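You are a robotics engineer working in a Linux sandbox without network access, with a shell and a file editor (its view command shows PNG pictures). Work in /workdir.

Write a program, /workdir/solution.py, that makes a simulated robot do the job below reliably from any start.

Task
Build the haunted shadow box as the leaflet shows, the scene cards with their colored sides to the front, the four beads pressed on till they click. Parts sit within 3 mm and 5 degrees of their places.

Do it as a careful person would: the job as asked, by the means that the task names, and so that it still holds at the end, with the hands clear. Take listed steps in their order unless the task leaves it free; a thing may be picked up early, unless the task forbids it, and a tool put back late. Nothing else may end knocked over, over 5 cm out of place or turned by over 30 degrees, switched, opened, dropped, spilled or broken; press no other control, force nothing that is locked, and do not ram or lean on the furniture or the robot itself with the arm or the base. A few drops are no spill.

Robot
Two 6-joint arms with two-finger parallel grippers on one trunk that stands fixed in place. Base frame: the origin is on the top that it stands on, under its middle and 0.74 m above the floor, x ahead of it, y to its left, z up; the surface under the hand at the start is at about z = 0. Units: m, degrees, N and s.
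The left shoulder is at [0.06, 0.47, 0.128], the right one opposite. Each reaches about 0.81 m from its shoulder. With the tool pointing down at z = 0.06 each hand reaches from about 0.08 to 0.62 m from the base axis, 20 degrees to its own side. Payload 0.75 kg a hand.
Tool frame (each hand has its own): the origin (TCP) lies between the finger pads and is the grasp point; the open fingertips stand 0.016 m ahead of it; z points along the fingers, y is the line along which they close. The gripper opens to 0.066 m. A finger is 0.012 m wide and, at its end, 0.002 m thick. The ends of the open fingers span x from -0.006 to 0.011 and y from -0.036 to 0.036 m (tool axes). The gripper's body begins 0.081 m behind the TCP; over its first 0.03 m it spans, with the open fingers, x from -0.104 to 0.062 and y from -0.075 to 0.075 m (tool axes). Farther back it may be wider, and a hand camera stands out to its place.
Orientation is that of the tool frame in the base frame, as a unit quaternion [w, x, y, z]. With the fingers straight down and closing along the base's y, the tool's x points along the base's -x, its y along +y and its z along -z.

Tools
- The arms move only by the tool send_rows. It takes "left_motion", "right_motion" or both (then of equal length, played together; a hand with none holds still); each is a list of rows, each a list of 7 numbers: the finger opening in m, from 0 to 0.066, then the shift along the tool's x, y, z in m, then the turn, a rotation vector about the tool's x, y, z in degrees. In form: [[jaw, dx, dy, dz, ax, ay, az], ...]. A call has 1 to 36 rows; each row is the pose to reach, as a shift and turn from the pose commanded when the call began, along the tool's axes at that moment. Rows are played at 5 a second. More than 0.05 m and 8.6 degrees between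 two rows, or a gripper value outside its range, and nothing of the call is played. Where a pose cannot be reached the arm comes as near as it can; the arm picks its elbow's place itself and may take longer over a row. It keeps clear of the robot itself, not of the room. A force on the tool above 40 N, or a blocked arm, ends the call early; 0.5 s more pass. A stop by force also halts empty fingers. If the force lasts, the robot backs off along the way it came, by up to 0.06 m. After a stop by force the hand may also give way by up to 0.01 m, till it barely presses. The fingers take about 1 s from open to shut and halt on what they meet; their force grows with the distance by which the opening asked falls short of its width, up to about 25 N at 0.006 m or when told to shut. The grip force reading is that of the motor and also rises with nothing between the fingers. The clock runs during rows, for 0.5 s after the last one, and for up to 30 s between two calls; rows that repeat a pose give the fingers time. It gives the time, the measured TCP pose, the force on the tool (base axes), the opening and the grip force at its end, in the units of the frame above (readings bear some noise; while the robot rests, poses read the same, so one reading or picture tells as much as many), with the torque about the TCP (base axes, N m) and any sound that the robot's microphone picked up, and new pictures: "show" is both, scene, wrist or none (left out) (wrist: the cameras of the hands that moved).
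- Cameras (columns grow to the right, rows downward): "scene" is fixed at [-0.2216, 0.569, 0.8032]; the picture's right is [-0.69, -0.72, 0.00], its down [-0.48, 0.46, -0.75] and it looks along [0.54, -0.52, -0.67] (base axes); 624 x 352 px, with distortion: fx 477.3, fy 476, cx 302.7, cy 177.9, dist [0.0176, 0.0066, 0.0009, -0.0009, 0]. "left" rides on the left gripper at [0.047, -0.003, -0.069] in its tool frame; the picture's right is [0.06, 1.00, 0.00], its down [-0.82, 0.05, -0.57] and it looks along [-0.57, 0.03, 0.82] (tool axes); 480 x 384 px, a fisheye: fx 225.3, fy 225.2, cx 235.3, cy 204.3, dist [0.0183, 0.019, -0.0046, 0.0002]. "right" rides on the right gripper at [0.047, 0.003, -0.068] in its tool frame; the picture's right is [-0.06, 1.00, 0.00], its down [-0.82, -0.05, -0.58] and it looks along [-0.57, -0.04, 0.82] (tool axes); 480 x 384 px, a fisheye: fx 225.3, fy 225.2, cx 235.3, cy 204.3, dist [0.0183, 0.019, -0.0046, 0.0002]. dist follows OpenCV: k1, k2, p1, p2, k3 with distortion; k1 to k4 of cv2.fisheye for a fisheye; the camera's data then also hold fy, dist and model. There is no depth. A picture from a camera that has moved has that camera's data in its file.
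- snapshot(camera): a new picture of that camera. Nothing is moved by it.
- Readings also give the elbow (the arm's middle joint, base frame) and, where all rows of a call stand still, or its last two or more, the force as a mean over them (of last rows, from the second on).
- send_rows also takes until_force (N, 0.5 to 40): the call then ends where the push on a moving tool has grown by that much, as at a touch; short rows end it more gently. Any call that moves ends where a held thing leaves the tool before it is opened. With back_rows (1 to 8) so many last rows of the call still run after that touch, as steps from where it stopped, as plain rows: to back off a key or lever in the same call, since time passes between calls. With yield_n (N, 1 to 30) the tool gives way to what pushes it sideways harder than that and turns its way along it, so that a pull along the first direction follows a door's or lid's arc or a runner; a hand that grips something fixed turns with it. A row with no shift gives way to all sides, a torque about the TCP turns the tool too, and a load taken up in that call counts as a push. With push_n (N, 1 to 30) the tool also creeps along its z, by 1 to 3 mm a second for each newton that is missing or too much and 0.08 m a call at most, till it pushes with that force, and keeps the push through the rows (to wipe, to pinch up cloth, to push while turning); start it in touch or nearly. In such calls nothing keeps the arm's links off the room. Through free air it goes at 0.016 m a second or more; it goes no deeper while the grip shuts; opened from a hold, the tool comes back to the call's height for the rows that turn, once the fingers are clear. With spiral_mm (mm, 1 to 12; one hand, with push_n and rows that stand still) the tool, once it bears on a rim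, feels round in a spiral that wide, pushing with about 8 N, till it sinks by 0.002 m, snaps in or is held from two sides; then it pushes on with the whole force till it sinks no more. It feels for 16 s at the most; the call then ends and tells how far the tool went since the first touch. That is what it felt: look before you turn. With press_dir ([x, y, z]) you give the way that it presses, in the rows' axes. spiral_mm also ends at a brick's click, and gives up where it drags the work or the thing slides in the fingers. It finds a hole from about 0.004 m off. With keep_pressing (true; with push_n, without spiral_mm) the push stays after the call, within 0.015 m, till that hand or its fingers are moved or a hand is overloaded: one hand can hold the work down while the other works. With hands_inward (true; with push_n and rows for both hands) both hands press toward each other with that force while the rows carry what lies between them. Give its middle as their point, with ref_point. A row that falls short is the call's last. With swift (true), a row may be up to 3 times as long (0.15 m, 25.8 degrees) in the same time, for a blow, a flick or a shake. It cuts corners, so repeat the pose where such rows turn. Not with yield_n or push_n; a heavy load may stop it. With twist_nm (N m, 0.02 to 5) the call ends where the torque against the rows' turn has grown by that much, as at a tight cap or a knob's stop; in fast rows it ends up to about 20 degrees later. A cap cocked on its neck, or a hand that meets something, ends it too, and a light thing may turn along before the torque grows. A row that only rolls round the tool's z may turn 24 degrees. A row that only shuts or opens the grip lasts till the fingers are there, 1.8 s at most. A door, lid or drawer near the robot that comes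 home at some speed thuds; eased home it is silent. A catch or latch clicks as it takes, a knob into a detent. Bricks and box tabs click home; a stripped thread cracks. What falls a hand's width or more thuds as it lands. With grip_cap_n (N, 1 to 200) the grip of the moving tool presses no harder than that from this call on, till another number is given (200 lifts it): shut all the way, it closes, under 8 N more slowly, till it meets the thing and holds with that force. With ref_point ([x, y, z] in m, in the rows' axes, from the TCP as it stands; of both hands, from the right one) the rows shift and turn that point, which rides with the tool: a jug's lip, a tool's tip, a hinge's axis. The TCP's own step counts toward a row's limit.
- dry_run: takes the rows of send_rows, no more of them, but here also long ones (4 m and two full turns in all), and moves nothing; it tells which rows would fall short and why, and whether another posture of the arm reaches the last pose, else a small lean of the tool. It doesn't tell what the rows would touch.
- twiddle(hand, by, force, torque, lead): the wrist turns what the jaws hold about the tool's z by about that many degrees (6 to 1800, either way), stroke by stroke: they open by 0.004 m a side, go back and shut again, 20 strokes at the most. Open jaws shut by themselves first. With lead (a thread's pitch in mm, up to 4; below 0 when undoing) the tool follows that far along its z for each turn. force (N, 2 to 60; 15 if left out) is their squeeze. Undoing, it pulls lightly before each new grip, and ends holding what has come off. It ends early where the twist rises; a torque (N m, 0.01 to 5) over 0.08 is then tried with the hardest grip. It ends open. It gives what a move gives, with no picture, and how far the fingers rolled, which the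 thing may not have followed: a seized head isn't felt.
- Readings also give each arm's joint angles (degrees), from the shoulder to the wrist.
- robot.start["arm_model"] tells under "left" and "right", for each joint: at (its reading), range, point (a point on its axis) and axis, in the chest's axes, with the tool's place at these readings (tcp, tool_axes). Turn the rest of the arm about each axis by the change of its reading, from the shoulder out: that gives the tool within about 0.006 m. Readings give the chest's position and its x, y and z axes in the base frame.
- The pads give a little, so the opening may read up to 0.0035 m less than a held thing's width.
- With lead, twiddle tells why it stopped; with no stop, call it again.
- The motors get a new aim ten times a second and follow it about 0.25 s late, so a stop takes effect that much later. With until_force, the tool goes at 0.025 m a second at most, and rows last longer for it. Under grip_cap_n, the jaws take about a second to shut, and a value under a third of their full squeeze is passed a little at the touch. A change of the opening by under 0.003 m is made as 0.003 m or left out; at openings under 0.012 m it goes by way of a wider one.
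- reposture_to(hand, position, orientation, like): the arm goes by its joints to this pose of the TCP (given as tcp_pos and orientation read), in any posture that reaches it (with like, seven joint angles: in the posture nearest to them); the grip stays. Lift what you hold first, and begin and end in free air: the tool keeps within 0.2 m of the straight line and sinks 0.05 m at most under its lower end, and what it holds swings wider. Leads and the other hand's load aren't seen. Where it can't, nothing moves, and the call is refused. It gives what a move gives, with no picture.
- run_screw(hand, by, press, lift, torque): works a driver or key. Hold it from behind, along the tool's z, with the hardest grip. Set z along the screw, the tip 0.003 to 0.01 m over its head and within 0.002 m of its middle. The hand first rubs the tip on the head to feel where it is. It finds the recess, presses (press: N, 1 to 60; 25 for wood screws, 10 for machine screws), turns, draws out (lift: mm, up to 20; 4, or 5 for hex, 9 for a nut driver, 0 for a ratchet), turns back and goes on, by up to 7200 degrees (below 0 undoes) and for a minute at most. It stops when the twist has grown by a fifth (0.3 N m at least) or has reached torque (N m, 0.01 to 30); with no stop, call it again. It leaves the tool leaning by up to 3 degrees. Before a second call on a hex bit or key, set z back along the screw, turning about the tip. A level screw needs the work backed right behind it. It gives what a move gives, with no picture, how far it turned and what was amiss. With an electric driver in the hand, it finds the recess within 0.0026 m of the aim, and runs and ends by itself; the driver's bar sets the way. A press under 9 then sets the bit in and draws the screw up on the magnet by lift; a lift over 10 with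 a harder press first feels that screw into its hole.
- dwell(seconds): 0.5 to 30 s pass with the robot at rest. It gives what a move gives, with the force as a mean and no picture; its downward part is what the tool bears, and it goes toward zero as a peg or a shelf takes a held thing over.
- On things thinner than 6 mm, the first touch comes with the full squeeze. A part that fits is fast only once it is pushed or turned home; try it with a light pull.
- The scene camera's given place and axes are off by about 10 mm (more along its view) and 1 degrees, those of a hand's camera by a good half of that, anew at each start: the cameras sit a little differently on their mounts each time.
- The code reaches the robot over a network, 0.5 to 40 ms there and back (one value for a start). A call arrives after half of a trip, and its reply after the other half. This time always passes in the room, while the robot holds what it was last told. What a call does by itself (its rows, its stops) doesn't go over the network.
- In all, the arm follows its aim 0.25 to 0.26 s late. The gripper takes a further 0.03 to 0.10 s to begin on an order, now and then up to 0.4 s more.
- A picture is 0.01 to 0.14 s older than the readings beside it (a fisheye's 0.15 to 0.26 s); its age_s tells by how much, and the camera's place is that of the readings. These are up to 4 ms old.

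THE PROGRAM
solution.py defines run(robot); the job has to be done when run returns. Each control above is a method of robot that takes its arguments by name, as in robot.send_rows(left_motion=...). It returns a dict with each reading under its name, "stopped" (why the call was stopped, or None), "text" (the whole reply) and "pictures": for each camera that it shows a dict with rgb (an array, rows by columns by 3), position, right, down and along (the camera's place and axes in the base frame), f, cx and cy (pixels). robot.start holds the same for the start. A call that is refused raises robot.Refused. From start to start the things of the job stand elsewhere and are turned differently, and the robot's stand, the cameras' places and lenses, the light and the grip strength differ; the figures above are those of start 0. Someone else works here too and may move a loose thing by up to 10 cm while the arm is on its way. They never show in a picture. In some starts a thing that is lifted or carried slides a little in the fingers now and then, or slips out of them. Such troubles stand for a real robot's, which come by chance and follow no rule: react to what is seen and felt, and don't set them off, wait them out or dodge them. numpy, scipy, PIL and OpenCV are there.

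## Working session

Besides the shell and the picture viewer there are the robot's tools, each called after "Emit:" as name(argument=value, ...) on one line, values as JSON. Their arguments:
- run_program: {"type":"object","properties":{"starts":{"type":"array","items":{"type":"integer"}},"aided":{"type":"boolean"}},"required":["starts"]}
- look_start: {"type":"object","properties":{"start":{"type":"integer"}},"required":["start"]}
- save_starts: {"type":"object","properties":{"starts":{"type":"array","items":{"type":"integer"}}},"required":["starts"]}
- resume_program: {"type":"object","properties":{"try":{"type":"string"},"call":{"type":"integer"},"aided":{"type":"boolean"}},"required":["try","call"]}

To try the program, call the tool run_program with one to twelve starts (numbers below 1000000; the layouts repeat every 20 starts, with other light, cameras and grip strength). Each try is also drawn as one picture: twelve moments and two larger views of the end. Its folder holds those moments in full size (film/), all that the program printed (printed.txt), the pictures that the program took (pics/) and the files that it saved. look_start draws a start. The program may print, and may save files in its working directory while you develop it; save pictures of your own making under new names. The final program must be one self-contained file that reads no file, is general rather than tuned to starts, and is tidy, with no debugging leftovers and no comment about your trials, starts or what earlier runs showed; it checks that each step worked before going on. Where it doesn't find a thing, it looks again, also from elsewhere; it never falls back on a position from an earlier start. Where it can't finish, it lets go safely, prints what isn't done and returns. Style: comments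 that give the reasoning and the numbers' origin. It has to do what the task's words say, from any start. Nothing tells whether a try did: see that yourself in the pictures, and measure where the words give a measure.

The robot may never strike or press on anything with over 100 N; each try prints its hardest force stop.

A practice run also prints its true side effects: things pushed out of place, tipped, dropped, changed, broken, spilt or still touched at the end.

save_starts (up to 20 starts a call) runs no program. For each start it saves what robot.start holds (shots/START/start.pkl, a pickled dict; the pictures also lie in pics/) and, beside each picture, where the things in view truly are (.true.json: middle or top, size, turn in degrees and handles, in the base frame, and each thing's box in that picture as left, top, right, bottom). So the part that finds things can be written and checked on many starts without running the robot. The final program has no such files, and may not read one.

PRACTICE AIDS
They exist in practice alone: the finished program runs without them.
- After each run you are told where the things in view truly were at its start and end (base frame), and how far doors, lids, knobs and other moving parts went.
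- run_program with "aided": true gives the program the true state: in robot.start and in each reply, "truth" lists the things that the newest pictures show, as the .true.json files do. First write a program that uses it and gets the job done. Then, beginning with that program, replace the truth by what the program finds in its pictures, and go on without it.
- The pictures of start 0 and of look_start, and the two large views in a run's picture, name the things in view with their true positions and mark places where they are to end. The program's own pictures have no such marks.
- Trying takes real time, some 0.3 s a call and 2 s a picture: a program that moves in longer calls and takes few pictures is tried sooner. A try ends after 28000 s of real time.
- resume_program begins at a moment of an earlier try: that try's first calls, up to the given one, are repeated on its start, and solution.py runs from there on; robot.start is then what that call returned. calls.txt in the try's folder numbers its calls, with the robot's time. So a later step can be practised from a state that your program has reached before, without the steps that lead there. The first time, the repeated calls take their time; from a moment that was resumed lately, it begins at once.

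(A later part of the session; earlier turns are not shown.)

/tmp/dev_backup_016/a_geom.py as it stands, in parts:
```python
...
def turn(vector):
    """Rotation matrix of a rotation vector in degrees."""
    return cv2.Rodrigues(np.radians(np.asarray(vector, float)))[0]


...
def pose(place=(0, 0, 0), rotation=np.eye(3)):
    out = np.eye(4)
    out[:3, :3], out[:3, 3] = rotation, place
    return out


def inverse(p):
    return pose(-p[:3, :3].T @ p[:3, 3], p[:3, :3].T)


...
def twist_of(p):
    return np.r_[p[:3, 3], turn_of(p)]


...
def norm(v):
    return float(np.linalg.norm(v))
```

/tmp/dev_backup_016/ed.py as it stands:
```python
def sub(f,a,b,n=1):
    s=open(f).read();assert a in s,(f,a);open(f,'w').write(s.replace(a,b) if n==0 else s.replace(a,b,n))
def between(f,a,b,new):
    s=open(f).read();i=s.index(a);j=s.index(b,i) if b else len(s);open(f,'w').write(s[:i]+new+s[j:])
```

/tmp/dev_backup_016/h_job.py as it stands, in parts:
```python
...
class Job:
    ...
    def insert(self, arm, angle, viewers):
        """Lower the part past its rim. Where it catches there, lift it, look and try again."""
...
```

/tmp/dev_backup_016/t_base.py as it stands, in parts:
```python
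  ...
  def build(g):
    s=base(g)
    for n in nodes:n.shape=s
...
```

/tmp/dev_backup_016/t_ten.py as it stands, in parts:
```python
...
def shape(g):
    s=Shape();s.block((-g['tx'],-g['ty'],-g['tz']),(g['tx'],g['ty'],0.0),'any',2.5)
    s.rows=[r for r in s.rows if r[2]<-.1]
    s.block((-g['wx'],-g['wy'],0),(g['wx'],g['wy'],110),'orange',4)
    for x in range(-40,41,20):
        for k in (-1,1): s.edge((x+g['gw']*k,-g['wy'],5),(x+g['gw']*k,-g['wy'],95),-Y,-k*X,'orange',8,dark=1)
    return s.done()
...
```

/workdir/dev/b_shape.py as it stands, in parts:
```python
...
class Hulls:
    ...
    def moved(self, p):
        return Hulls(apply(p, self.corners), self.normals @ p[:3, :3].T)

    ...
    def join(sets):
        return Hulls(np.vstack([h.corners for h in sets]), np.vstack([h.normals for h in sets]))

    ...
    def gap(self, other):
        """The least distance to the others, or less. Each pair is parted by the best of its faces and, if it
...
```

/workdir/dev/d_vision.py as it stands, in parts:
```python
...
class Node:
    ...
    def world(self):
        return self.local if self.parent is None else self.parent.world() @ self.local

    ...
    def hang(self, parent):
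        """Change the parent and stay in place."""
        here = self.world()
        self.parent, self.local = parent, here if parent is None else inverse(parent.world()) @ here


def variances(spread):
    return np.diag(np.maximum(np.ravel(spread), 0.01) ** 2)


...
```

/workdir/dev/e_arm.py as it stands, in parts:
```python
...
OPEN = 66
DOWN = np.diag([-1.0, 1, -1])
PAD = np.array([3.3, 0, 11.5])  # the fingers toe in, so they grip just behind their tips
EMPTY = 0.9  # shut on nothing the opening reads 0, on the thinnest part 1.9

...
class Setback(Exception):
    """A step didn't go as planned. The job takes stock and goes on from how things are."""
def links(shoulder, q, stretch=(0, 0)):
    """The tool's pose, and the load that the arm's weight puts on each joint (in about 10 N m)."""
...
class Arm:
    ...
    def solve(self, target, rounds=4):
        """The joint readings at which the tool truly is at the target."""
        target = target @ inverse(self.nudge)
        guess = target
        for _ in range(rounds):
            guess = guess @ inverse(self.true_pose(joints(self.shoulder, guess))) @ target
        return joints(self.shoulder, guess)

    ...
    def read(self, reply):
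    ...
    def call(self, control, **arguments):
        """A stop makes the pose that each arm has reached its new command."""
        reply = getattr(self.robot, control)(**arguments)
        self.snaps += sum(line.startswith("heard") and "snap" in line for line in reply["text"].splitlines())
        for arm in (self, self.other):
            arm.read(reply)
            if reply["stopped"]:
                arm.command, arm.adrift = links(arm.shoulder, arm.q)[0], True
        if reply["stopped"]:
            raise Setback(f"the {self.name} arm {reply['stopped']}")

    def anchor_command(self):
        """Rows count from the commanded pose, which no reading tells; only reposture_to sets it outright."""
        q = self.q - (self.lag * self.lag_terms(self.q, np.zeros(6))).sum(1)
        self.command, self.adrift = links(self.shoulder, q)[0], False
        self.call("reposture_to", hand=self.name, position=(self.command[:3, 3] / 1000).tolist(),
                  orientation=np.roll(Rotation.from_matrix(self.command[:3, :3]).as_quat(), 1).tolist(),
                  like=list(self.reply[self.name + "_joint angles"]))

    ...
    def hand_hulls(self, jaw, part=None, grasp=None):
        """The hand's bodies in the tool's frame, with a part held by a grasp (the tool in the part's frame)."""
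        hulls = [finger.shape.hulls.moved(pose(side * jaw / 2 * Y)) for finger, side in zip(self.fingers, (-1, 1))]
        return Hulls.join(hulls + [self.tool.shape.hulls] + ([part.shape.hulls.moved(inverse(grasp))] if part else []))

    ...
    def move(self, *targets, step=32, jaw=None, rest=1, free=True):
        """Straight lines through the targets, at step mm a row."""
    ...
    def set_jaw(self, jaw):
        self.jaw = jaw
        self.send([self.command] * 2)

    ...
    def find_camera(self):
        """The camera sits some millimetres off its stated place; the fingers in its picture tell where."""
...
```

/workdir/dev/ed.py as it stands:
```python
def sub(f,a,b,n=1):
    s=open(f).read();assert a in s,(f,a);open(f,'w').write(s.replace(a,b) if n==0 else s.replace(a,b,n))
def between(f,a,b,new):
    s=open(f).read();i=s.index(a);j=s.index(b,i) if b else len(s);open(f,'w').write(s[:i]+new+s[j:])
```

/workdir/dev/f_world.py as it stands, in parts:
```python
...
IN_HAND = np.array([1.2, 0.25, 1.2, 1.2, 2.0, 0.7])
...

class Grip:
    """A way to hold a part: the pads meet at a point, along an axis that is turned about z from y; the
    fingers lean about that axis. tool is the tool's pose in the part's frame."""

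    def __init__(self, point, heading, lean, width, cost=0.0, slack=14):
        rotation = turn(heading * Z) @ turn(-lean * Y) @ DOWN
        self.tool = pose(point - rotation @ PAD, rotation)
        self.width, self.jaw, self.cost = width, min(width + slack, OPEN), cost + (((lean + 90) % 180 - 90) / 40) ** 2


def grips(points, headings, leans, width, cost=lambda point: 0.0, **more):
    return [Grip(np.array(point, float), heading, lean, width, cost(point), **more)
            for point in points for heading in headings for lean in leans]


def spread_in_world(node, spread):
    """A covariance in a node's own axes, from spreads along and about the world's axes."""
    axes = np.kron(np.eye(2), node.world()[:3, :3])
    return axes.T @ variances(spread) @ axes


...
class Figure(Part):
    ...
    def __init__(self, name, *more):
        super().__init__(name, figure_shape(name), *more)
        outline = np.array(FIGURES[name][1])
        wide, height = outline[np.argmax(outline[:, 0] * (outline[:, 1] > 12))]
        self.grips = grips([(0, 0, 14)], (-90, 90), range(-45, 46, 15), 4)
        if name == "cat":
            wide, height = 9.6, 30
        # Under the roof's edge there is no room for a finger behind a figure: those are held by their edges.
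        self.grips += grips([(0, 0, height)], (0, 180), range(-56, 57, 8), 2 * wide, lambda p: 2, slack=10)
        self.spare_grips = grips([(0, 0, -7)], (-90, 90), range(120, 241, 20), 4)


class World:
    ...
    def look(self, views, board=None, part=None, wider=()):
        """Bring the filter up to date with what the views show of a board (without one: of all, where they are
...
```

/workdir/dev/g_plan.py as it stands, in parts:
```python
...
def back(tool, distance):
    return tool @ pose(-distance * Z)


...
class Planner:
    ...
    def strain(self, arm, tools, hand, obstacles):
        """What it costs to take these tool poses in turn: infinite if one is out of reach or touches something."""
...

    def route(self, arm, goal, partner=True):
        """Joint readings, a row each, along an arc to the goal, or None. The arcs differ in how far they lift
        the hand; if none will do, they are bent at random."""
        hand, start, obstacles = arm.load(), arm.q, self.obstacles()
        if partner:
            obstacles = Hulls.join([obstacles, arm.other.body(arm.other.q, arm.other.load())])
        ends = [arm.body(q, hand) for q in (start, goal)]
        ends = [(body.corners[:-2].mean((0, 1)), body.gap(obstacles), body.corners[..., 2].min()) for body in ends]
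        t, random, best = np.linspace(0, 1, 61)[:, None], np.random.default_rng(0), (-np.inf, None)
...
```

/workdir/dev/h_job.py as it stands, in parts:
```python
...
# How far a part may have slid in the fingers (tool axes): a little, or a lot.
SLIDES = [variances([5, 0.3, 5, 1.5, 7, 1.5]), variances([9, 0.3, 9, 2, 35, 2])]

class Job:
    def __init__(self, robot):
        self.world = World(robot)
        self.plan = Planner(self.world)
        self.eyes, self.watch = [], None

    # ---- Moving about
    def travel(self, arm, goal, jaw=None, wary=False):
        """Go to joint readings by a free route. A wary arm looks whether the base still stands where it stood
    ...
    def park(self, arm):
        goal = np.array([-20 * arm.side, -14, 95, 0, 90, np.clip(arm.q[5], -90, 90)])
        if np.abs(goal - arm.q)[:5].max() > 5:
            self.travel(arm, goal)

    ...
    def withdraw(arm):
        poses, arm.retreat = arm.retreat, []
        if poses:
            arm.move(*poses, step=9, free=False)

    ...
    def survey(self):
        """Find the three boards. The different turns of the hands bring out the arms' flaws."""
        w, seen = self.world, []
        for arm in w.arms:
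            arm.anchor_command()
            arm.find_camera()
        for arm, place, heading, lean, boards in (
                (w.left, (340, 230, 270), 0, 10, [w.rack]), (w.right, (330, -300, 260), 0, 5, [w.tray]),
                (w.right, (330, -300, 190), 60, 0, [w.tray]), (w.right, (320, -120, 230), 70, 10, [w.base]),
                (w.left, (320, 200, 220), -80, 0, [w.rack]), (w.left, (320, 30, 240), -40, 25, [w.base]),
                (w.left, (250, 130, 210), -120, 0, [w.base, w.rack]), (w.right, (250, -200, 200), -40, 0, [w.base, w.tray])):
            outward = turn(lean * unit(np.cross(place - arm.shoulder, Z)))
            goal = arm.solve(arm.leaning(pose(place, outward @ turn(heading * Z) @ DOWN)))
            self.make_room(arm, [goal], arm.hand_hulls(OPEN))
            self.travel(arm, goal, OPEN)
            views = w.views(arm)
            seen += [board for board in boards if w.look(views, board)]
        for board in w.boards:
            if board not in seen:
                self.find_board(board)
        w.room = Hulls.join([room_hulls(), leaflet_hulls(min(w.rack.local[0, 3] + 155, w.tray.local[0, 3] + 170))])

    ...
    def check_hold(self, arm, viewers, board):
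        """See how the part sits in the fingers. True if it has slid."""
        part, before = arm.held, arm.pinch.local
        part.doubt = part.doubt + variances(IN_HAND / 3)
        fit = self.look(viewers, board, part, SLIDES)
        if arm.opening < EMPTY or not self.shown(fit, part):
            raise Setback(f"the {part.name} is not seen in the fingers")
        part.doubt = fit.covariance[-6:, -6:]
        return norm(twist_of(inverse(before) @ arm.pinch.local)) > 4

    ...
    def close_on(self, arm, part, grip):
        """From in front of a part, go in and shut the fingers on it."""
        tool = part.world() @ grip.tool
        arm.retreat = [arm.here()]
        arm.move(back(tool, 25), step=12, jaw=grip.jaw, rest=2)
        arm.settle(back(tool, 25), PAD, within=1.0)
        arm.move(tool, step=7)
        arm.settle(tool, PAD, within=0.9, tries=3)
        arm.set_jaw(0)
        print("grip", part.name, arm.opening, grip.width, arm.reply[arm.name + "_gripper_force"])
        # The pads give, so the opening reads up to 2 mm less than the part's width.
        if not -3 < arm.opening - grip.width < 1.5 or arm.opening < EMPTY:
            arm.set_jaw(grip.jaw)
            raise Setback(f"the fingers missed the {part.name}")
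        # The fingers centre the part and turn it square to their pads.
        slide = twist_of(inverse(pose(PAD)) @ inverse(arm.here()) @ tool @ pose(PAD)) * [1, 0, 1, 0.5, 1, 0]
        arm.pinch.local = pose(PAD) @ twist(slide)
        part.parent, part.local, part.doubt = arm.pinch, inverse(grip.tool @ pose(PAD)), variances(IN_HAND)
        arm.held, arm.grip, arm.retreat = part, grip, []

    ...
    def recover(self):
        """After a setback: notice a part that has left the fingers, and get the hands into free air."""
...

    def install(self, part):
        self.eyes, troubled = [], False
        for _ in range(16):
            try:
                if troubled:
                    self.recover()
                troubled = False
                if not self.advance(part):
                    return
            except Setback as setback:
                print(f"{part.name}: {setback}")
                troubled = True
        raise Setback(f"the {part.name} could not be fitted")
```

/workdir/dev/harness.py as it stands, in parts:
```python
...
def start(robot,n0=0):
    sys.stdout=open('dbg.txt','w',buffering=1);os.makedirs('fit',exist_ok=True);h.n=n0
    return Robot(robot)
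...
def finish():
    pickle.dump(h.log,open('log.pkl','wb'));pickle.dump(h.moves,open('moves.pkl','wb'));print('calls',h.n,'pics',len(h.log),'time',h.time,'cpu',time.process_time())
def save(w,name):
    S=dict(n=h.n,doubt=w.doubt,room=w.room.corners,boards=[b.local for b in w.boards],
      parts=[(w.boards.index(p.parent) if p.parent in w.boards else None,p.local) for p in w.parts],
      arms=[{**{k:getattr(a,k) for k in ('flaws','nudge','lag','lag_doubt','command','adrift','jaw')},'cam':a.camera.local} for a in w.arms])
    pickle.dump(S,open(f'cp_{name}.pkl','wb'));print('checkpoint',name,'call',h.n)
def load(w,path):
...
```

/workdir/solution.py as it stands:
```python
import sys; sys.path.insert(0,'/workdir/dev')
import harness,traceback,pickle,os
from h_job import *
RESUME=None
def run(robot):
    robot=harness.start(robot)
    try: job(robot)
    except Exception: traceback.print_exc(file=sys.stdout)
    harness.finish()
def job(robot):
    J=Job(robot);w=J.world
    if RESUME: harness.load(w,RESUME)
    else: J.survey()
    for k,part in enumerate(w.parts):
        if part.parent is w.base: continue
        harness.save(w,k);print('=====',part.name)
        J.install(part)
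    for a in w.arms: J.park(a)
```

```bash
cd /workdir/dev; cp -r /workdir/dev /tmp/dev_backup_018; python3 - <<'E'
from ed import *
between('f_world.py','class Grip:','def spread_in_world','''class Grip:
    """A way to hold a part: the pads meet at a point, along an axis that is turned about z from y; the
    fingers lean about that axis, and may reach deep past the point. A grip by the edges lets the part swivel
    between the pads. tool is the tool's pose in the part's frame."""

    def __init__(self, point, heading, lean, width, cost=0.0, slack=14, deep=0, by_edges=False):
        rotation = turn(heading * Z) @ turn(-lean * Y) @ DOWN
        self.tool = pose(point - rotation @ (PAD - deep * Z), rotation)
        self.width, self.jaw = width - 2 * TOE_IN * deep, min(width + slack, OPEN)
        self.cost = cost + (((lean + 90) % 180 - 90) / 40) ** 2
        self.swivel = np.array([0, 0.3, 0, 3, 1, 1]) * by_edges


def grips(points, headings, leans, width, cost=lambda point: 0.0, **more):
    return [Grip(np.array(point, float), heading, lean, width, cost(point), **more)
            for point in points for heading in headings for lean in leans]


''')
sub('f_world.py','''        self.grips += grips([(0, 0, height)], (0, 180), range(-56, 57, 8), 2 * wide, lambda p: 2, slack=10)
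''','''        # The deeper the fingers reach past the widest place, the farther it can slide without falling out.
        for deep, cost in {"ghost": ((8, 2), (4, 5)), "pumpkin": ((4, 2), (0, 5))}.get(name, [(0, 2)]):
            self.grips += grips([(0, 0, height)], (0, 180), range(-56, 57, 8), 2 * wide, lambda p: cost,
                                slack=10, deep=deep, by_edges=True)
''')
sub('e_arm.py','''EMPTY = 0.9''','''TOE_IN = 0.1
EMPTY = 0.9''')
sub('e_arm.py','''        reply = getattr(self.robot, control)(**arguments)
''','''        try:
            reply = getattr(self.robot, control)(**arguments)
        except self.robot.Refused as refusal:
            self.command, self.adrift = links(self.shoulder, self.q)[0], True
            raise Setback(f"the {self.name} arm refused a move: {refusal}") from refusal
''')
sub('h_job.py','''SLIDES = [variances([5, 0.3, 5, 1.5, 7, 1.5]), variances([9, 0.3, 9, 2, 35, 2])]''','''SLIDES = np.array([(5, 0.3, 5, 1.5, 7, 1.5), (9, 0.3, 9, 2, 35, 2)])''')
sub('h_job.py','''        part.doubt = part.doubt + variances(IN_HAND / 3)
        fit = self.look(viewers, board, part, SLIDES)
''','''        part.doubt = part.doubt + variances(IN_HAND / 3 + arm.grip.swivel / 2)
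        fit = self.look(viewers, board, part, [variances(slide + 2 * arm.grip.swivel) for slide in SLIDES])
''')
sub('h_job.py','''        return norm(twist_of(inverse(before) @ arm.pinch.local)) > 4''','''        print("slid", twist_of(inverse(before) @ arm.pinch.local))
        return norm(twist_of(inverse(before) @ arm.pinch.local)) > 4''')
sub('h_job.py','''inverse(grip.tool @ pose(PAD)), variances(IN_HAND)
''','''inverse(grip.tool @ pose(PAD)), variances(IN_HAND + grip.swivel)
''')
sub('h_job.py','''        w, seen = self.world, []
        for arm in w.arms:
            arm.anchor_command()
            arm.find_camera()
''','''        w, seen = self.world, []
''')
s=open('h_job.py').read()
s=s[:s.index('    def install(self, part):')]+'''    def persist(self, name, step, *arguments):
        """Repeat a step until it has nothing left to do, and take stock after each setback."""
        troubled = False
        for _ in range(20):
            try:
                if troubled:
                    self.recover()
                troubled = False
                if not step(*arguments):
                    return
            except Setback as setback:
                print(f"{name}: {setback}")
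                troubled = True
        raise Setback(f"{name}: given up")

    def prepare(self):
        for arm in self.world.arms:
            arm.anchor_command()
            arm.find_camera()
        self.persist("survey", self.survey)

    def install(self, part):
        self.eyes = []
        self.persist(part.name, self.advance, part)
        self.to_do.remove(part)

    def set_down(self, arm):
        """Let go of a part just over a free patch of the table."""
        tool = self.plan.resting_place(arm)
        self.travel(arm, arm.solve(pose(40 * Z) @ tool))
        arm.move(tool, step=5, free=False)
        arm.retreat = [back(tool, 45)]
        arm.set_jaw(arm.grip.jaw)
        arm.held.hang(None)
        arm.held = None
        self.withdraw(arm)

    def clear_hands(self):
        for arm in sorted(self.world.arms, key=lambda arm: arm.held is not None):
            if arm.held:
                self.set_down(arm)
            self.park(arm)


def run(robot):
    job = Job(robot)
    try:
        job.prepare()
        for part in job.world.parts:
            job.install(part)
    except Setback as setback:
        print(setback)
    try:
        job.recover()
        job.persist("clearing the hands", job.clear_hands)
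    except Setback as setback:
        print(setback)
    print("Not done: " + ", ".join(part.name for part in job.to_do) if job.to_do else "The shadow box is built.")
'''
s=s.replace('''        self.eyes, self.watch = [], None
''','''        self.eyes, self.watch, self.to_do = [], None, list(self.world.parts)
''')
open('h_job.py','w').write(s)
sub('g_plan.py','''    def route(self, arm, goal, partner=True):''','''    def resting_place(self, arm):
        """The tool's pose that brings a held part down to the table, upright if that can be."""
        part, grasp, best = arm.held, arm.grasp(), (np.inf, None)
        obstacles, hand = self.obstacles(), arm.hand_hulls(arm.grip.jaw)
        corners = part.shape.hulls.corners.reshape(-1, 3)
        for lean in (0 * X, 90 * X, -90 * X, 90 * Y, -90 * Y, 180 * X):
            for heading in range(0, 360, 45):
                rotation = turn(heading * Z) @ turn(lean)
                for x, y in ((130, 120), (130, 200), (130, 280), (200, 400), (280, 500), (360, 500)):
                    at = pose((x, arm.side * y, 2 - (corners @ rotation[2]).min()), rotation)
                    if part.shape.hulls.moved(pose(15 * Z) @ at).gap(obstacles) > 12:
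                        tools = [pose(40 * Z) @ at @ grasp, at @ grasp, back(at @ grasp, 45)]
                        best = min(best, (self.strain(arm, tools, hand, obstacles), at @ grasp), key=lambda b: b[0])
            if best[1] is not None:
                return best[1]
        raise Setback(f"there is no free place for the {part.name}")

    def route(self, arm, goal, partner=True):''')
E
cat > /workdir/dev/driver.py <<'E'
import sys; sys.path.insert(0,'/workdir/dev')
import harness,traceback,pickle,os
import h_job
from h_job import *
RESUME=None
_install=Job.install
def install(J,part):
    if part.parent is J.world.base: J.to_do.remove(part);return
    harness.save(J.world,J.world.parts.index(part));print('=====',part.name)
    _install(J,part)
Job.install=install
if RESUME: Job.prepare=lambda J: harness.load(J.world,RESUME)
def run(robot):
    robot=harness.start(robot)
    try: h_job.run(robot)
    except Exception: traceback.print_exc(file=sys.stdout)
    harness.finish()
E
cp driver.py ../solution.py; cat t_plan.py; cat a_geom.py; sed -n 1,150p d_vision.py
```

```text
import pickle,time,sys,json,glob
from g_plan import *
np.set_printoptions(precision=1,suppress=True,linewidth=200)
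class Fake: pass
def world(s):
    r=Fake();r.start=pickle.load(open(f'../shots/{s}/start.pkl','rb'));w=World(r)
    for a in w.arms:
        p=r.start['pictures'][a.name];a.camera.local=inverse(links(a.shoulder,a.q)[0])@pose(1000*np.array(p['position']),Rotation.from_matrix(np.array([p['right'],p['down'],p['along']],float).T).as_matrix())
    T=json.load(open(glob.glob(f'../shots/{s}/**/*scene.true.json',recursive=True)[0]))['things']
    g=lambda n:[pose([t['centre'][0]*1000,t['centre'][1]*1000,0],turn(Z*(t['yaw']+90))) for t in T if n in t['name']][0]
    w.base.local=g('base');w.rack.local=g('purple')@pose((0,35,0));w.tray.local=g('roof')@pose((-51,-34,0))
    w.room=Hulls.join([room_hulls(),leaflet_hulls(w.rack.local[0,3]+150)])
    return w
def show(g):
    if g is None: return None
    R=g.tool[:3,:3];return f'pad{apply(g.tool,PAD)} z{R[:,2]*10} x{R[:,0]*10}'
if __name__=='__main__':
  for s in eval(sys.argv[1]):
    w=world(s);P=Planner(w);print('start',s,twist_of(w.base.local)[[0,1,5]])
    for part in w.parts:
        if len(sys.argv)<3 or any(k in part.name for k in sys.argv[2].split(',')):
          t=time.time();c,arm,g,how=P.first_grip(part)
          if len(sys.argv)>2 or c>10.5 : print(f'  {part.name:12s} {how} {c:5.1f}',arm and arm.name,show(g),f'{time.time()-t:.1f}s',flush=True)
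        part.parent,part.local=w.base,part.seat.copy()
import cv2
import numpy as np
from scipy.spatial.transform import Rotation

# Lengths are in mm and angles in degrees; poses are 4x4 matrices.

X, Y, Z = np.eye(3)


def turn(vector):
    """Rotation matrix of a rotation vector in degrees."""
    return cv2.Rodrigues(np.radians(np.asarray(vector, float)))[0]


def turn_of(matrix):
    """Rotation vector in degrees of a rotation matrix or a pose."""
    return Rotation.from_matrix(matrix[:3, :3]).as_rotvec(degrees=True)


def pose(place=(0, 0, 0), rotation=np.eye(3)):
    out = np.eye(4)
    out[:3, :3], out[:3, 3] = rotation, place
    return out


def inverse(p):
    return pose(-p[:3, :3].T @ p[:3, 3], p[:3, :3].T)


def apply(p, points):
    return np.asarray(points, float) @ p[:3, :3].T + p[:3, 3]


def twist(six):
    """Pose of a shift and a rotation vector."""
    return pose(six[:3], turn(six[3:]))


def twist_of(p):
    return np.r_[p[:3, 3], turn_of(p)]


def unit(v):
    v = np.asarray(v, float)
    return v / (np.linalg.norm(v, axis=-1, keepdims=True) + 1e-12)


def norm(v):
    return float(np.linalg.norm(v))
from b_shape import *


class Node:
    """A frame that hangs on a parent frame (or on the world), with the shape that it carries."""

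    def __init__(self, name, local, parent=None, shape=None):
        self.name, self.local, self.parent, self.shape = name, local, parent, shape

    def world(self):
        return self.local if self.parent is None else self.parent.world() @ self.local

    def chain(self):
        return [self] + (self.parent.chain() if self.parent else [])

    def hang(self, parent):
        """Change the parent and stay in place."""
        here = self.world()
        self.parent, self.local = parent, here if parent is None else inverse(parent.world()) @ here


def variances(spread):
    return np.diag(np.maximum(np.ravel(spread), 0.01) ** 2)


def lookup(image, pixels):
    flat = pixels.reshape(-1, pixels.shape[-2], 2).astype(np.float32)
    out = cv2.remap(image, flat[..., 0], flat[..., 1], cv2.INTER_LINEAR, borderMode=cv2.BORDER_REPLICATE)
    return out.reshape(pixels.shape[:-1] + image.shape[2:])


def paint_match(rgb, paint):
    """0 to 1: how well white-balanced colours agree with paints. The 0.05 keeps the grain of dark
    places out of the ratios."""
    log = np.log(np.maximum(rgb, 0) + 0.05)
    red, blue, leeway, least, most = np.moveaxis(PAINT_TABLE[paint], -1, 0)
    light = rgb.mean(-1)
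    off = ((log[..., 0] - log[..., 1] - red) ** 2 + (log[..., 2] - log[..., 1] - blue) ** 2 / 2) / leeway ** 2
    return np.exp(-0.5 * (off + (np.maximum(least - light, 0) / 0.06) ** 2 + (np.maximum(light - most, 0) / 0.1) ** 2))


class View:
    """A picture of a hand's fisheye camera, and the node of that camera."""

    def __init__(self, picture, camera):
        self.camera, self.raw = camera, picture["rgb"]
        self.focal = np.array([picture["f"], picture["fy"]])
        self.centre = np.array([picture["cx"], picture["cy"]])
        self.dist = np.array(picture["dist"], float)
        rgb = cv2.GaussianBlur(self.raw.astype(np.float32), (0, 0), 0.6)
        self.rgb = rgb / self.white(rgb)
        rows, columns = np.indices(rgb.shape[:2])
        # The lens lights a circle 1.19 focal lengths in radius.
        self.open = (np.hypot(columns - self.centre[0], rows - self.centre[1]) < 1.14 * self.focal[0]).astype(np.float32)
        self.open[:3], self.open[-3:], self.open[:, :3], self.open[:, -3:] = 0, 0, 0, 0
        self.own = set()
        self.maps = {}

    @staticmethod
    def white(rgb):
        """The colour of the table, the room's walls and the leaflet: the bright pixels with the most blue."""
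        pixels = rgb[::4, ::4].reshape(-1, 3) + 1
        pixels = pixels[pixels[:, 2] >= np.percentile(pixels[:, 2], 88)]
        return np.median(pixels, 0)

    def project(self, points):
        """Pixels of points in the camera's frame."""
        r = np.hypot(points[..., 0], points[..., 1]) + 1e-9
        t = np.arctan2(r, points[..., 2])
        k, t2 = self.dist.astype(points.dtype), t * t
        scale = t * (1 + t2 * (k[0] + t2 * (k[1] + t2 * (k[2] + t2 * k[3])))) / r
        return points[..., :2] * scale[..., None] * self.focal.astype(points.dtype) + self.centre.astype(points.dtype)

    def pixels(self, world_points):
        return self.project(apply(inverse(self.camera.world()), world_points))

    def cover(self, world_points, margin):
        """Blank out what a convex body close to the lens hides. Lines bend in a fisheye picture, so the
        hull is taken in a flat projection and then bent."""
        points = apply(inverse(self.camera.world()), world_points)
        hull = cv2.convexHull((points[:, :2] / np.maximum(points[:, 2:], 1)).astype(np.float32), returnPoints=False)[:, 0]
        rays = unit(points[hull])
        t = np.linspace(0, 1, 12)[None, :, None]
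        outline = self.project((rays[:, None] * (1 - t) + np.roll(rays, -1, 0)[:, None] * t).reshape(-1, 3))
        outline = np.round(outline * 16).astype(np.int32)
        cv2.fillPoly(self.open, [outline], 0, shift=4)
        cv2.polylines(self.open, [outline], True, 0, 2 * margin + 1, shift=4)

    def edge_map(self, blur):
        """Edges as a field of doubled angles: a model edge scores where it runs along them, while
        clutter averages out."""
        if "edges" not in self.maps:
            log = np.log(self.rgb + 0.08)
            light = log.mean(2, keepdims=True)
            channels = np.concatenate([light, 1.5 * (log - light)], 2)
            gx, gy = (cv2.Sobel(channels, cv2.CV_32F, i, 1 - i) / 8 for i in (1, 0))
            xx, xy, yy = (gx * gx).sum(2), (gx * gy).sum(2), (gy * gy).sum(2)
            self.maps["edges"] = np.dstack([xx - yy, 2 * xy]) * (self.open / (xx + yy + 0.04 ** 2))[..., None]
        if blur not in self.maps:
            self.maps[blur] = cv2.GaussianBlur(self.maps["edges"], (0, 0), blur) * np.sqrt(1 + blur ** 2 / 2).astype(np.float32)
        return self.maps[blur]

    def paint_map(self, paint, blur):
        if ("paint", paint) not in self.maps:
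            self.maps["paint", paint] = (paint_match(self.rgb, paint) * self.open + 0.3 * (1 - self.open)).astype(np.float32)
        if (paint, blur) not in self.maps:
            self.maps[paint, blur] = cv2.GaussianBlur(self.maps["paint", paint], (0, 0), blur)
        return self.maps[paint, blur]


def hidden(points, eye, nodes, own=None):
    """Which world points lie behind the boxes of these nodes. The boxes of the points' own node are
    shrunk so that its surface stays in view, the others are grown to keep off their outlines."""
    out = np.zeros(len(points), bool)
    for node in nodes:
        if not len(node.shape.boxes):
            continue
        back = inverse(node.world())
        start, ends = apply(back, eye), apply(back, points)
        grow = -0.3 if node is own else 0.6
        low, high = node.shape.boxes[:, 0] - grow, node.shape.boxes[:, 1] + grow
        rate = 1 / (ends - start + 1e-9)
        a, b = (low.min(0) - start) * rate, (high.max(0) - start) * rate
        near = np.flatnonzero(np.minimum(a, b).max(1) < np.minimum(np.maximum(a, b).min(1), 1))
        if len(near):
            a, b = (low - start) * rate[near, None], (high - start) * rate[near, None]
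            enter, leave = np.minimum(a, b).max(2), np.maximum(a, b).min(2)
            out[near] |= ((enter < leave) & (enter < 1) & (leave > 0)).any(1)
    return out


def marks_in_view(view, node, scene):
    """The world points and paints of a node's colour marks that face the camera and aren't hidden."""
    world, marks, eye = node.world(), node.shape.marks, view.camera.world()[:3, 3]
    at = apply(world, marks[:, :3])
    seen = (unit(eye - at) * (marks[:, 3:6] @ world[:3, :3].T)).sum(1) > 0.1
    return np.c_[at, marks[:, 6]][seen & ~hidden(at, eye, [n for n in scene if n not in view.own], node)]


def colour_match(views, node, scene):
    """0 to 1: how well the views show a node's colours; 0.5 if they show none of its marks."""
    matches = [np.array([0.5])]
    for view in views:
        marks = marks_in_view(view, node, scene)
        if len(marks):
            pixels = view.pixels(marks[:, :3])[None]
            match = paint_match(lookup(view.rgb, pixels)[0], marks[:, 3].astype(int))
            matches.append(match[lookup(view.open, pixels)[0] > 0.99])
    return np.concatenate(matches).mean()
```

```bash
cd /workdir/dev; export OMP_NUM_THREADS=1; (python3 t_plan.py "[0,2,4,6,8,10,12,14,16,18]" ghost,pumpkin > /tmp/p0.txt &  python3 t_plan.py "[1,3,5,7,9,11,13,15,17,19]" ghost,pumpkin > /tmp/p1.txt; wait); cat /tmp/p0.txt /tmp/p1.txt | cut -c1-110
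```

```text
start 0 [336. -47.   4.]
  pumpkin      0   6.7 right pad[ 0.  0. 14.] z[ 4.1  0.  -9.1] x[-9.1  0.  -4.1] 0.4s
  ghost        2  22.8 right pad[ 0.  0. 14.] z[  0.   0. -10.] x[ -0. -10.   0.] 4.5s
start 2 [289. -36.  -1.]
  pumpkin      0   6.7 right pad[ 0.  0. 14.] z[ 4.1  0.  -9.1] x[-9.1  0.  -4.1] 0.5s
  ghost        2  23.4 right pad[ 0.  0. 14.] z[  0.   0. -10.] x[ -0. -10.   0.] 5.1s
start 4 [382. -24.  11.]
  pumpkin      0   6.7 right pad[ 3.3  0.  11.8] z[ 8.3  0.  -5.6] x[-5.6  0.  -8.3] 0.4s
  ghost        0   8.0 right pad[ 1.6 -0.  21.3] z[ 4.1 -0.  -9.1] x[ 9.1 -0.   4.1] 0.4s
start 6 [296. -38.  -4.]
  pumpkin      2  20.3 right pad[ 0.  0. 14.] z[  0.   0. -10.] x[-0. 10.  0.] 1.9s
  ghost        0   8.1 right pad[ 1.6 -0.  21.3] z[ 4.1 -0.  -9.1] x[ 9.1 -0.   4.1] 0.5s
start 8 [329. -36.   6.]
  pumpkin      0   6.9 right pad[ 3.   0.  11.3] z[ 7.4  0.  -6.7] x[-6.7  0.  -7.4] 0.4s
  ghost        0  11.7 right pad[ 3.   0.  22.3] z[ 7.4  0.  -6.7] x[-6.7  0.  -7.4] 0.7s
start 10 [332. -36.  11.]
  pumpkin      0   6.7 right pad[ 0.  0. 14.] z[ 4.1  0.  -9.1] x[-9.1  0.  -4.1] 0.5s
  ghost        2  22.8 right pad[ 0.  0. 14.] z[  0.   0. -10.] x[ -0. -10.   0.] 4.6s
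start 12 [343. -45. -12.]
  pumpkin      0   6.7 right pad[ 0.  0. 14.] z[ 4.1  0.  -9.1] x[-9.1  0.  -4.1] 0.4s
  ghost        0   8.1 right pad[ 1.6 -0.  21.3] z[ 4.1 -0.  -9.1] x[ 9.1 -0.   4.1] 0.5s
start 14 [310. -41.  13.]
  pumpkin      0   6.7 right pad[ 0.  0. 14.] z[ 4.1  0.  -9.1] x[-9.1  0.  -4.1] 0.5s
  ghost        2  22.8 right pad[ 0.  0. 14.] z[  0.   0. -10.] x[ -0. -10.   0.] 4.6s
start 16 [310. -41.   1.]
  pumpkin      0   9.4 right pad[ 2.6  0.  10.9] z[ 6.4  0.  -7.7] x[-7.7  0.  -6.4] 0.4s
  ghost        2  22.9 right pad[ 0.  0. 14.] z[  0.   0. -10.] x[ -0. -10.   0.] 4.9s
start 18 [370. -64.   4.]
  pumpkin      0   6.8 right pad[ 3.3  0.  11.8] z[ 8.3  0.  -5.6] x[-5.6  0.  -8.3] 0.4s
  ghost        0   8.1 right pad[ 1.6 -0.  21.3] z[ 4.1 -0.  -9.1] x[ 9.1 -0.   4.1] 0.4s
start 1 [340. -28.  -7.]
  pumpkin      0   6.8 right pad[ 0.  0. 14.] z[ 4.1  0.  -9.1] x[-9.1  0.  -4.1] 0.5s
  ghost        2  22.9 right pad[ 0.  0. 14.] z[  0.   0. -10.] x[ -0. -10.   0.] 4.7s
start 3 [292. -31.   8.]
  pumpkin      2  20.3 right pad[ 0.  0. 14.] z[  0.   0. -10.] x[-0. 10.  0.] 2.0s
  ghost        0  13.2 right pad[ 2.6  0.  21.9] z[ 6.4  0.  -7.7] x[-7.7  0.  -6.4] 0.8s
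start 5 [293. -34.   1.]
  pumpkin      0  14.0 right pad[ 2.1  0.  10.6] z[ 5.3  0.  -8.5] x[-8.5  0.  -5.3] 0.7s
  ghost        0  22.3 right pad[ 5.1  0.  18.9] z[ 6.4  0.  -7.7] x[-7.7  0.  -6.4] 4.6s
start 7 [289. -33.   3.]
  pumpkin      0   6.7 right pad[ 0.  0. 14.] z[ 4.1  0.  -9.1] x[-9.1  0.  -4.1] 0.5s
  ghost        2  23.4 right pad[ 0.  0. 14.] z[  0.   0. -10.] x[ -0. -10.   0.] 5.1s
start 9 [353. -37.   0.]
  pumpkin      0   6.7 right pad[ 3.3  0.  11.8] z[ 8.3  0.  -5.6] x[-5.6  0.  -8.3] 0.5s
  ghost        0   9.0 right pad[ 1.6 -0.  21.3] z[ 4.1 -0.  -9.1] x[ 9.1 -0.   4.1] 0.4s
start 11 [315. -38.   9.]
  pumpkin      0   6.7 right pad[ 3.3  0.  11.8] z[ 8.3  0.  -5.6] x[-5.6  0.  -8.3] 0.4s
  ghost        0  12.5 right pad[ 1.6 -0.  21.3] z[ 4.1 -0.  -9.1] x[ 9.1 -0.   4.1] 0.8s
start 13 [287. -34.  -3.]
  pumpkin      2  20.3 right pad[ 0.  0. 14.] z[  0.   0. -10.] x[-0. 10.  0.] 1.9s
  ghost        0  17.4 right pad[ 5.1  0.  18.9] z[ 6.4  0.  -7.7] x[-7.7  0.  -6.4] 0.8s
start 15 [323. -19.   2.]
  pumpkin      0   6.7 right pad[ 0.  0. 14.] z[ 4.1  0.  -9.1] x[-9.1  0.  -4.1] 0.5s
  ghost        2  22.9 right pad[ 0.  0. 14.] z[  0.   0. -10.] x[ -0. -10.   0.] 4.9s
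start 17 [333. -21.   6.]
  pumpkin      0   6.8 right pad[ 3.   0.  11.3] z[ 7.4  0.  -6.7] x[-6.7  0.  -7.4] 0.5s
  ghost        0   8.1 right pad[ 1.6 -0.  21.3] z[ 4.1 -0.  -9.1] x[ 9.1 -0.   4.1] 0.5s
start 19 [297. -60.   2.]
  pumpkin      0   7.2 right pad[ 2.6  0.  10.9] z[ 6.4  0.  -7.7] x[-7.7  0.  -6.4] 0.4s
  ghost        2  22.8 right pad[ 0.  0. 14.] z[  0.   0. -10.] x[ -0. -10.   0.] 4.5s
```

```bash
cd /workdir/dev; python3 - <<'E'
from ed import *
sub('f_world.py','''{"ghost": ((8, 2), (4, 5)), "pumpkin": ((4, 2), (0, 5))}''','''{"ghost": ((8, 1), (4, 3), (2, 5), (0, 8)), "pumpkin": ((4, 2), (0, 4))}''')
E
export OMP_NUM_THREADS=1; (python3 t_plan.py "[0,2,10,14,16]" ghost > /tmp/p0.txt &  python3 t_plan.py "[1,5,7,15,19]" ghost > /tmp/p1.txt; wait); cat /tmp/p0.txt /tmp/p1.txt | cut -c1-110; cat t_why.py
```

```text
start 0 [336. -47.   4.]
  ghost        0  11.4 right pad[ 0.  0. 25.] z[ 2.8 -0.  -9.6] x[ 9.6 -0.   2.8] 1.2s
start 2 [289. -36.  -1.]
  ghost        0  11.5 right pad[ 0.  0. 25.] z[ 2.8 -0.  -9.6] x[ 9.6 -0.   2.8] 1.3s
start 10 [332. -36.  11.]
  ghost        0  11.4 right pad[ 0.  0. 25.] z[ 2.8 -0.  -9.6] x[ 9.6 -0.   2.8] 1.3s
start 14 [310. -41.  13.]
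  ghost        0  11.4 right pad[ 0.  0. 25.] z[ 2.8 -0.  -9.6] x[ 9.6 -0.   2.8] 1.2s
start 16 [310. -41.   1.]
  ghost        0  11.4 right pad[ 0.  0. 25.] z[ 2.8 -0.  -9.6] x[ 9.6 -0.   2.8] 1.4s
start 1 [340. -28.  -7.]
  ghost        0  11.6 right pad[ 0.  0. 25.] z[ 2.8 -0.  -9.6] x[ 9.6 -0.   2.8] 1.2s
start 5 [293. -34.   1.]
  ghost        0  11.4 right pad[ 0.  0. 25.] z[ 2.8 -0.  -9.6] x[ 9.6 -0.   2.8] 1.3s
start 7 [289. -33.   3.]
  ghost        0  11.4 right pad[ 0.  0. 25.] z[ 2.8 -0.  -9.6] x[ 9.6 -0.   2.8] 1.2s
start 15 [323. -19.   2.]
  ghost        0  11.5 right pad[ 0.  0. 25.] z[ 2.8 -0.  -9.6] x[ 9.6 -0.   2.8] 1.3s
start 19 [297. -60.   2.]
  ghost        0  11.5 right pad[ 0.  0. 25.] z[ 2.8 -0.  -9.6] x[ 9.6 -0.   2.8] 1.2s
from t_plan import *
w=world(int(sys.argv[1]));P=Planner(w)
for part in w.parts:
    if part.name.startswith(sys.argv[2]): break
    part.parent,part.local=w.base,part.seat.copy()
arm=w.left
names=['f0a','f0b','f1a','f1b']+[f'palm{k}' for k in range(len(arm.tool.shape.hulls.corners))]+['fore','elbow']
def why(tools,g):
    out=[]
    for t in tools:
        q=quick_joints(arm,t)
        if q is None: out.append('unreach'+str(joints(arm.shoulder,t).round()));continue
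        b=arm.body(q,arm.hand_hulls(g.jaw));best=(99,)
        for n in w.boards+w.parts:
            if n is part: continue
            h=n.shape.hulls.moved(n.world());G=np.maximum(b.beyond(h),h.beyond(b).T);i,j=np.unravel_index(G.argmin(),G.shape)
            best=min(best,(round(G.min(),1),names[j],n.name,int(i)))
        out.append(str(best))
    return out
for g in part.grips:
    p=apply(g.tool,PAD)
    if abs(p[1]-15)>1 or g.tool[1,2]>-0.3: continue
    t=part.world()@g.tool
    print(show(g));print('   pick',why([t],g),'seat',why([p@g.tool for p in P.way_in(part,0,part.gates[0])[::2]],g))
```

```bash
cd /workdir/dev; sed -i 's/^arm=w.left/arm=w.arms[int(sys.argv[3])]/; s/^    if abs(p\[1\]-15)>1 or g.tool\[1,2\]>-0.3: continue/    if not eval(sys.argv[4]): continue/' t_why.py; python3 t_why.py 10 ghost 1 "g.swivel.any() and .2<g.tool[0,2]<.8 and abs(g.width-38.6)<.1" | sed 's/np.float64//g'
```

```text
pad[ 1.1  0.  21.2] z[ 2.8  0.  -9.6] x[-9.6  0.  -2.8]
   pick ["((8.9), 'f0a', 'bat', 1)"] seat ["((1.4), 'f0a', 'roof', 0)", "((-7.5), 'palm2', 'bead', 0)"]
pad[ 1.6  0.  21.3] z[ 4.1  0.  -9.1] x[-9.1  0.  -4.1]
   pick ["((8.8), 'f0a', 'bat', 1)"] seat ["((8.2), 'f0a', 'roof', 0)", "((-3.0), 'palm2', 'bead', 0)"]
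pad[ 2.1  0.  21.6] z[ 5.3  0.  -8.5] x[-8.5  0.  -5.3]
   pick ["((8.6), 'f0a', 'bat', 1)"] seat ["((10.6), 'f1a', 'base', 3)", "((3.4), 'f0a', 'pumpkin', 1)"]
pad[ 2.6  0.  21.9] z[ 6.4  0.  -7.7] x[-7.7  0.  -6.4]
   pick ["((8.4), 'f0a', 'bat', 1)"] seat ["((10.0), 'f1a', 'base', 3)", "((3.1), 'f0a', 'pumpkin', 1)"]
pad[ 3.   0.  22.3] z[ 7.4  0.  -6.7] x[-6.7  0.  -7.4]
   pick ["((8.2), 'f0a', 'bat', 1)"] seat ["((9.6), 'f1a', 'base', 3)", "((2.8), 'f0a', 'pumpkin', 1)"]
pad[ 3.  -0.  22.3] z[ 7.4 -0.  -6.7] x[ 6.7 -0.   7.4]
   pick ["((8.2), 'f1a', 'bat', 1)"] seat ["((9.7), 'f0a', 'base', 3)", "((2.8), 'f1a', 'pumpkin', 1)"]
pad[ 2.6 -0.  21.9] z[ 6.4 -0.  -7.7] x[ 7.7 -0.   6.4]
   pick ["((8.4), 'f1a', 'bat', 1)"] seat ["((10.1), 'f0a', 'base', 3)", "((3.1), 'f1a', 'pumpkin', 1)"]
pad[ 2.1 -0.  21.6] z[ 5.3 -0.  -8.5] x[ 8.5 -0.   5.3]
   pick ["((8.6), 'f1a', 'bat', 1)"] seat ["((10.7), 'f0a', 'base', 3)", "((3.4), 'f1a', 'pumpkin', 1)"]
pad[ 1.6 -0.  21.3] z[ 4.1 -0.  -9.1] x[ 9.1 -0.   4.1]
   pick ["((8.8), 'f1a', 'bat', 1)"] seat ["((11.5), 'f0a', 'base', 3)", "((3.7), 'f1a', 'pumpkin', 2)"]
pad[ 1.1 -0.  21.2] z[ 2.8 -0.  -9.6] x[ 9.6 -0.   2.8]
   pick ["((8.9), 'f1a', 'bat', 1)"] seat ["((9.5), 'f0a', 'roof', 0)", "((-0.9), 'palm1', 'roof', 0)"]
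```

```bash
cd /workdir/dev; python3 - <<'E'
from ed import *
sub('f_world.py','''(0, 180), range(-56, 57, 8), 2 * wide''','''(0, 180), [*range(-56, 57, 8), -20, 20], 2 * wide''')
E
export OMP_NUM_THREADS=1; (python3 t_plan.py "[0,2,10,14,16]" ghost > /tmp/p0.txt &  python3 t_plan.py "[1,5,7,15,19]" ghost > /tmp/p1.txt; wait); cat /tmp/p0.txt /tmp/p1.txt | cut -c1-110 | grep ghost
```

```text
  ghost        0   7.6 right pad[ 0.7 -0.  23.1] z[ 3.4 -0.  -9.4] x[ 9.4 -0.   3.4] 0.8s
  ghost        0  11.5 right pad[ 0.  0. 25.] z[ 2.8 -0.  -9.6] x[ 9.6 -0.   2.8] 1.7s
  ghost        0   7.7 right pad[ 0.7 -0.  23.1] z[ 3.4 -0.  -9.4] x[ 9.4 -0.   3.4] 0.9s
  ghost        0   7.8 right pad[ 0.7 -0.  23.1] z[ 3.4 -0.  -9.4] x[ 9.4 -0.   3.4] 0.9s
  ghost        0  10.5 right pad[ 0.7 -0.  23.1] z[ 3.4 -0.  -9.4] x[ 9.4 -0.   3.4] 1.7s
  ghost        0   7.8 right pad[ 0.7 -0.  23.1] z[ 3.4 -0.  -9.4] x[ 9.4 -0.   3.4] 0.8s
  ghost        0  11.4 right pad[ 0.  0. 25.] z[ 2.8 -0.  -9.6] x[ 9.6 -0.   2.8] 1.8s
  ghost        0   7.9 right pad[ 0.7 -0.  23.1] z[ 3.4 -0.  -9.4] x[ 9.4 -0.   3.4] 0.9s
  ghost        0   7.8 right pad[ 0.7 -0.  23.1] z[ 3.4 -0.  -9.4] x[ 9.4 -0.   3.4] 0.8s
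  ghost        0  11.5 right pad[ 0.  0. 25.] z[ 2.8 -0.  -9.6] x[ 9.6 -0.   2.8] 1.6s
```

```bash
cd /workdir
cat > dev/build.py <<'E'
import re,sys
D='/workdir/dev/'
head=open(D+'head.txt').read()
body=[]
for f in ('a_geom','b_shape','c_parts','d_vision','e_arm','f_world','g_plan','h_job'):
    lines=[l for l in open(D+f+'.py').read().split('\n') if not re.match(r'(from|import) ',l) and not re.match(r'\s*print\("(grip|hover|probe|rocked|seen|end|press|slid|dbg)"',l)]
    body.append('\n'.join(lines).strip('\n'))
open(sys.argv[1] if len(sys.argv)>1 else '/workdir/solution.py','w').write(head+'\n\n\n'.join(body)+'\n')
E
cat > dev/head.txt <<'E'
"""Builds the haunted shadow box."""

import cv2
import numpy as np
from scipy.linalg import block_diag
from scipy.spatial.transform import Rotation

E
grep -n "^from\|^import" dev/[a-h]_*.py; python3 dev/build.py /tmp/sol.py; python3 -c "import sys;sys.path.insert(0,'/tmp');import sol"
```

```text
dev/a_geom.py:1:import cv2
dev/a_geom.py:2:import numpy as np
dev/a_geom.py:3:from scipy.spatial.transform import Rotation
dev/b_shape.py:1:from a_geom import *
dev/c_parts.py:1:from b_shape import *
dev/d_vision.py:1:from b_shape import *
dev/e_arm.py:1:from c_parts import *
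dev/e_arm.py:2:from d_vision import *
dev/f_world.py:1:from scipy.linalg import block_diag
dev/f_world.py:2:from e_arm import *
dev/g_plan.py:1:from f_world import *
dev/h_job.py:1:from g_plan import *
```

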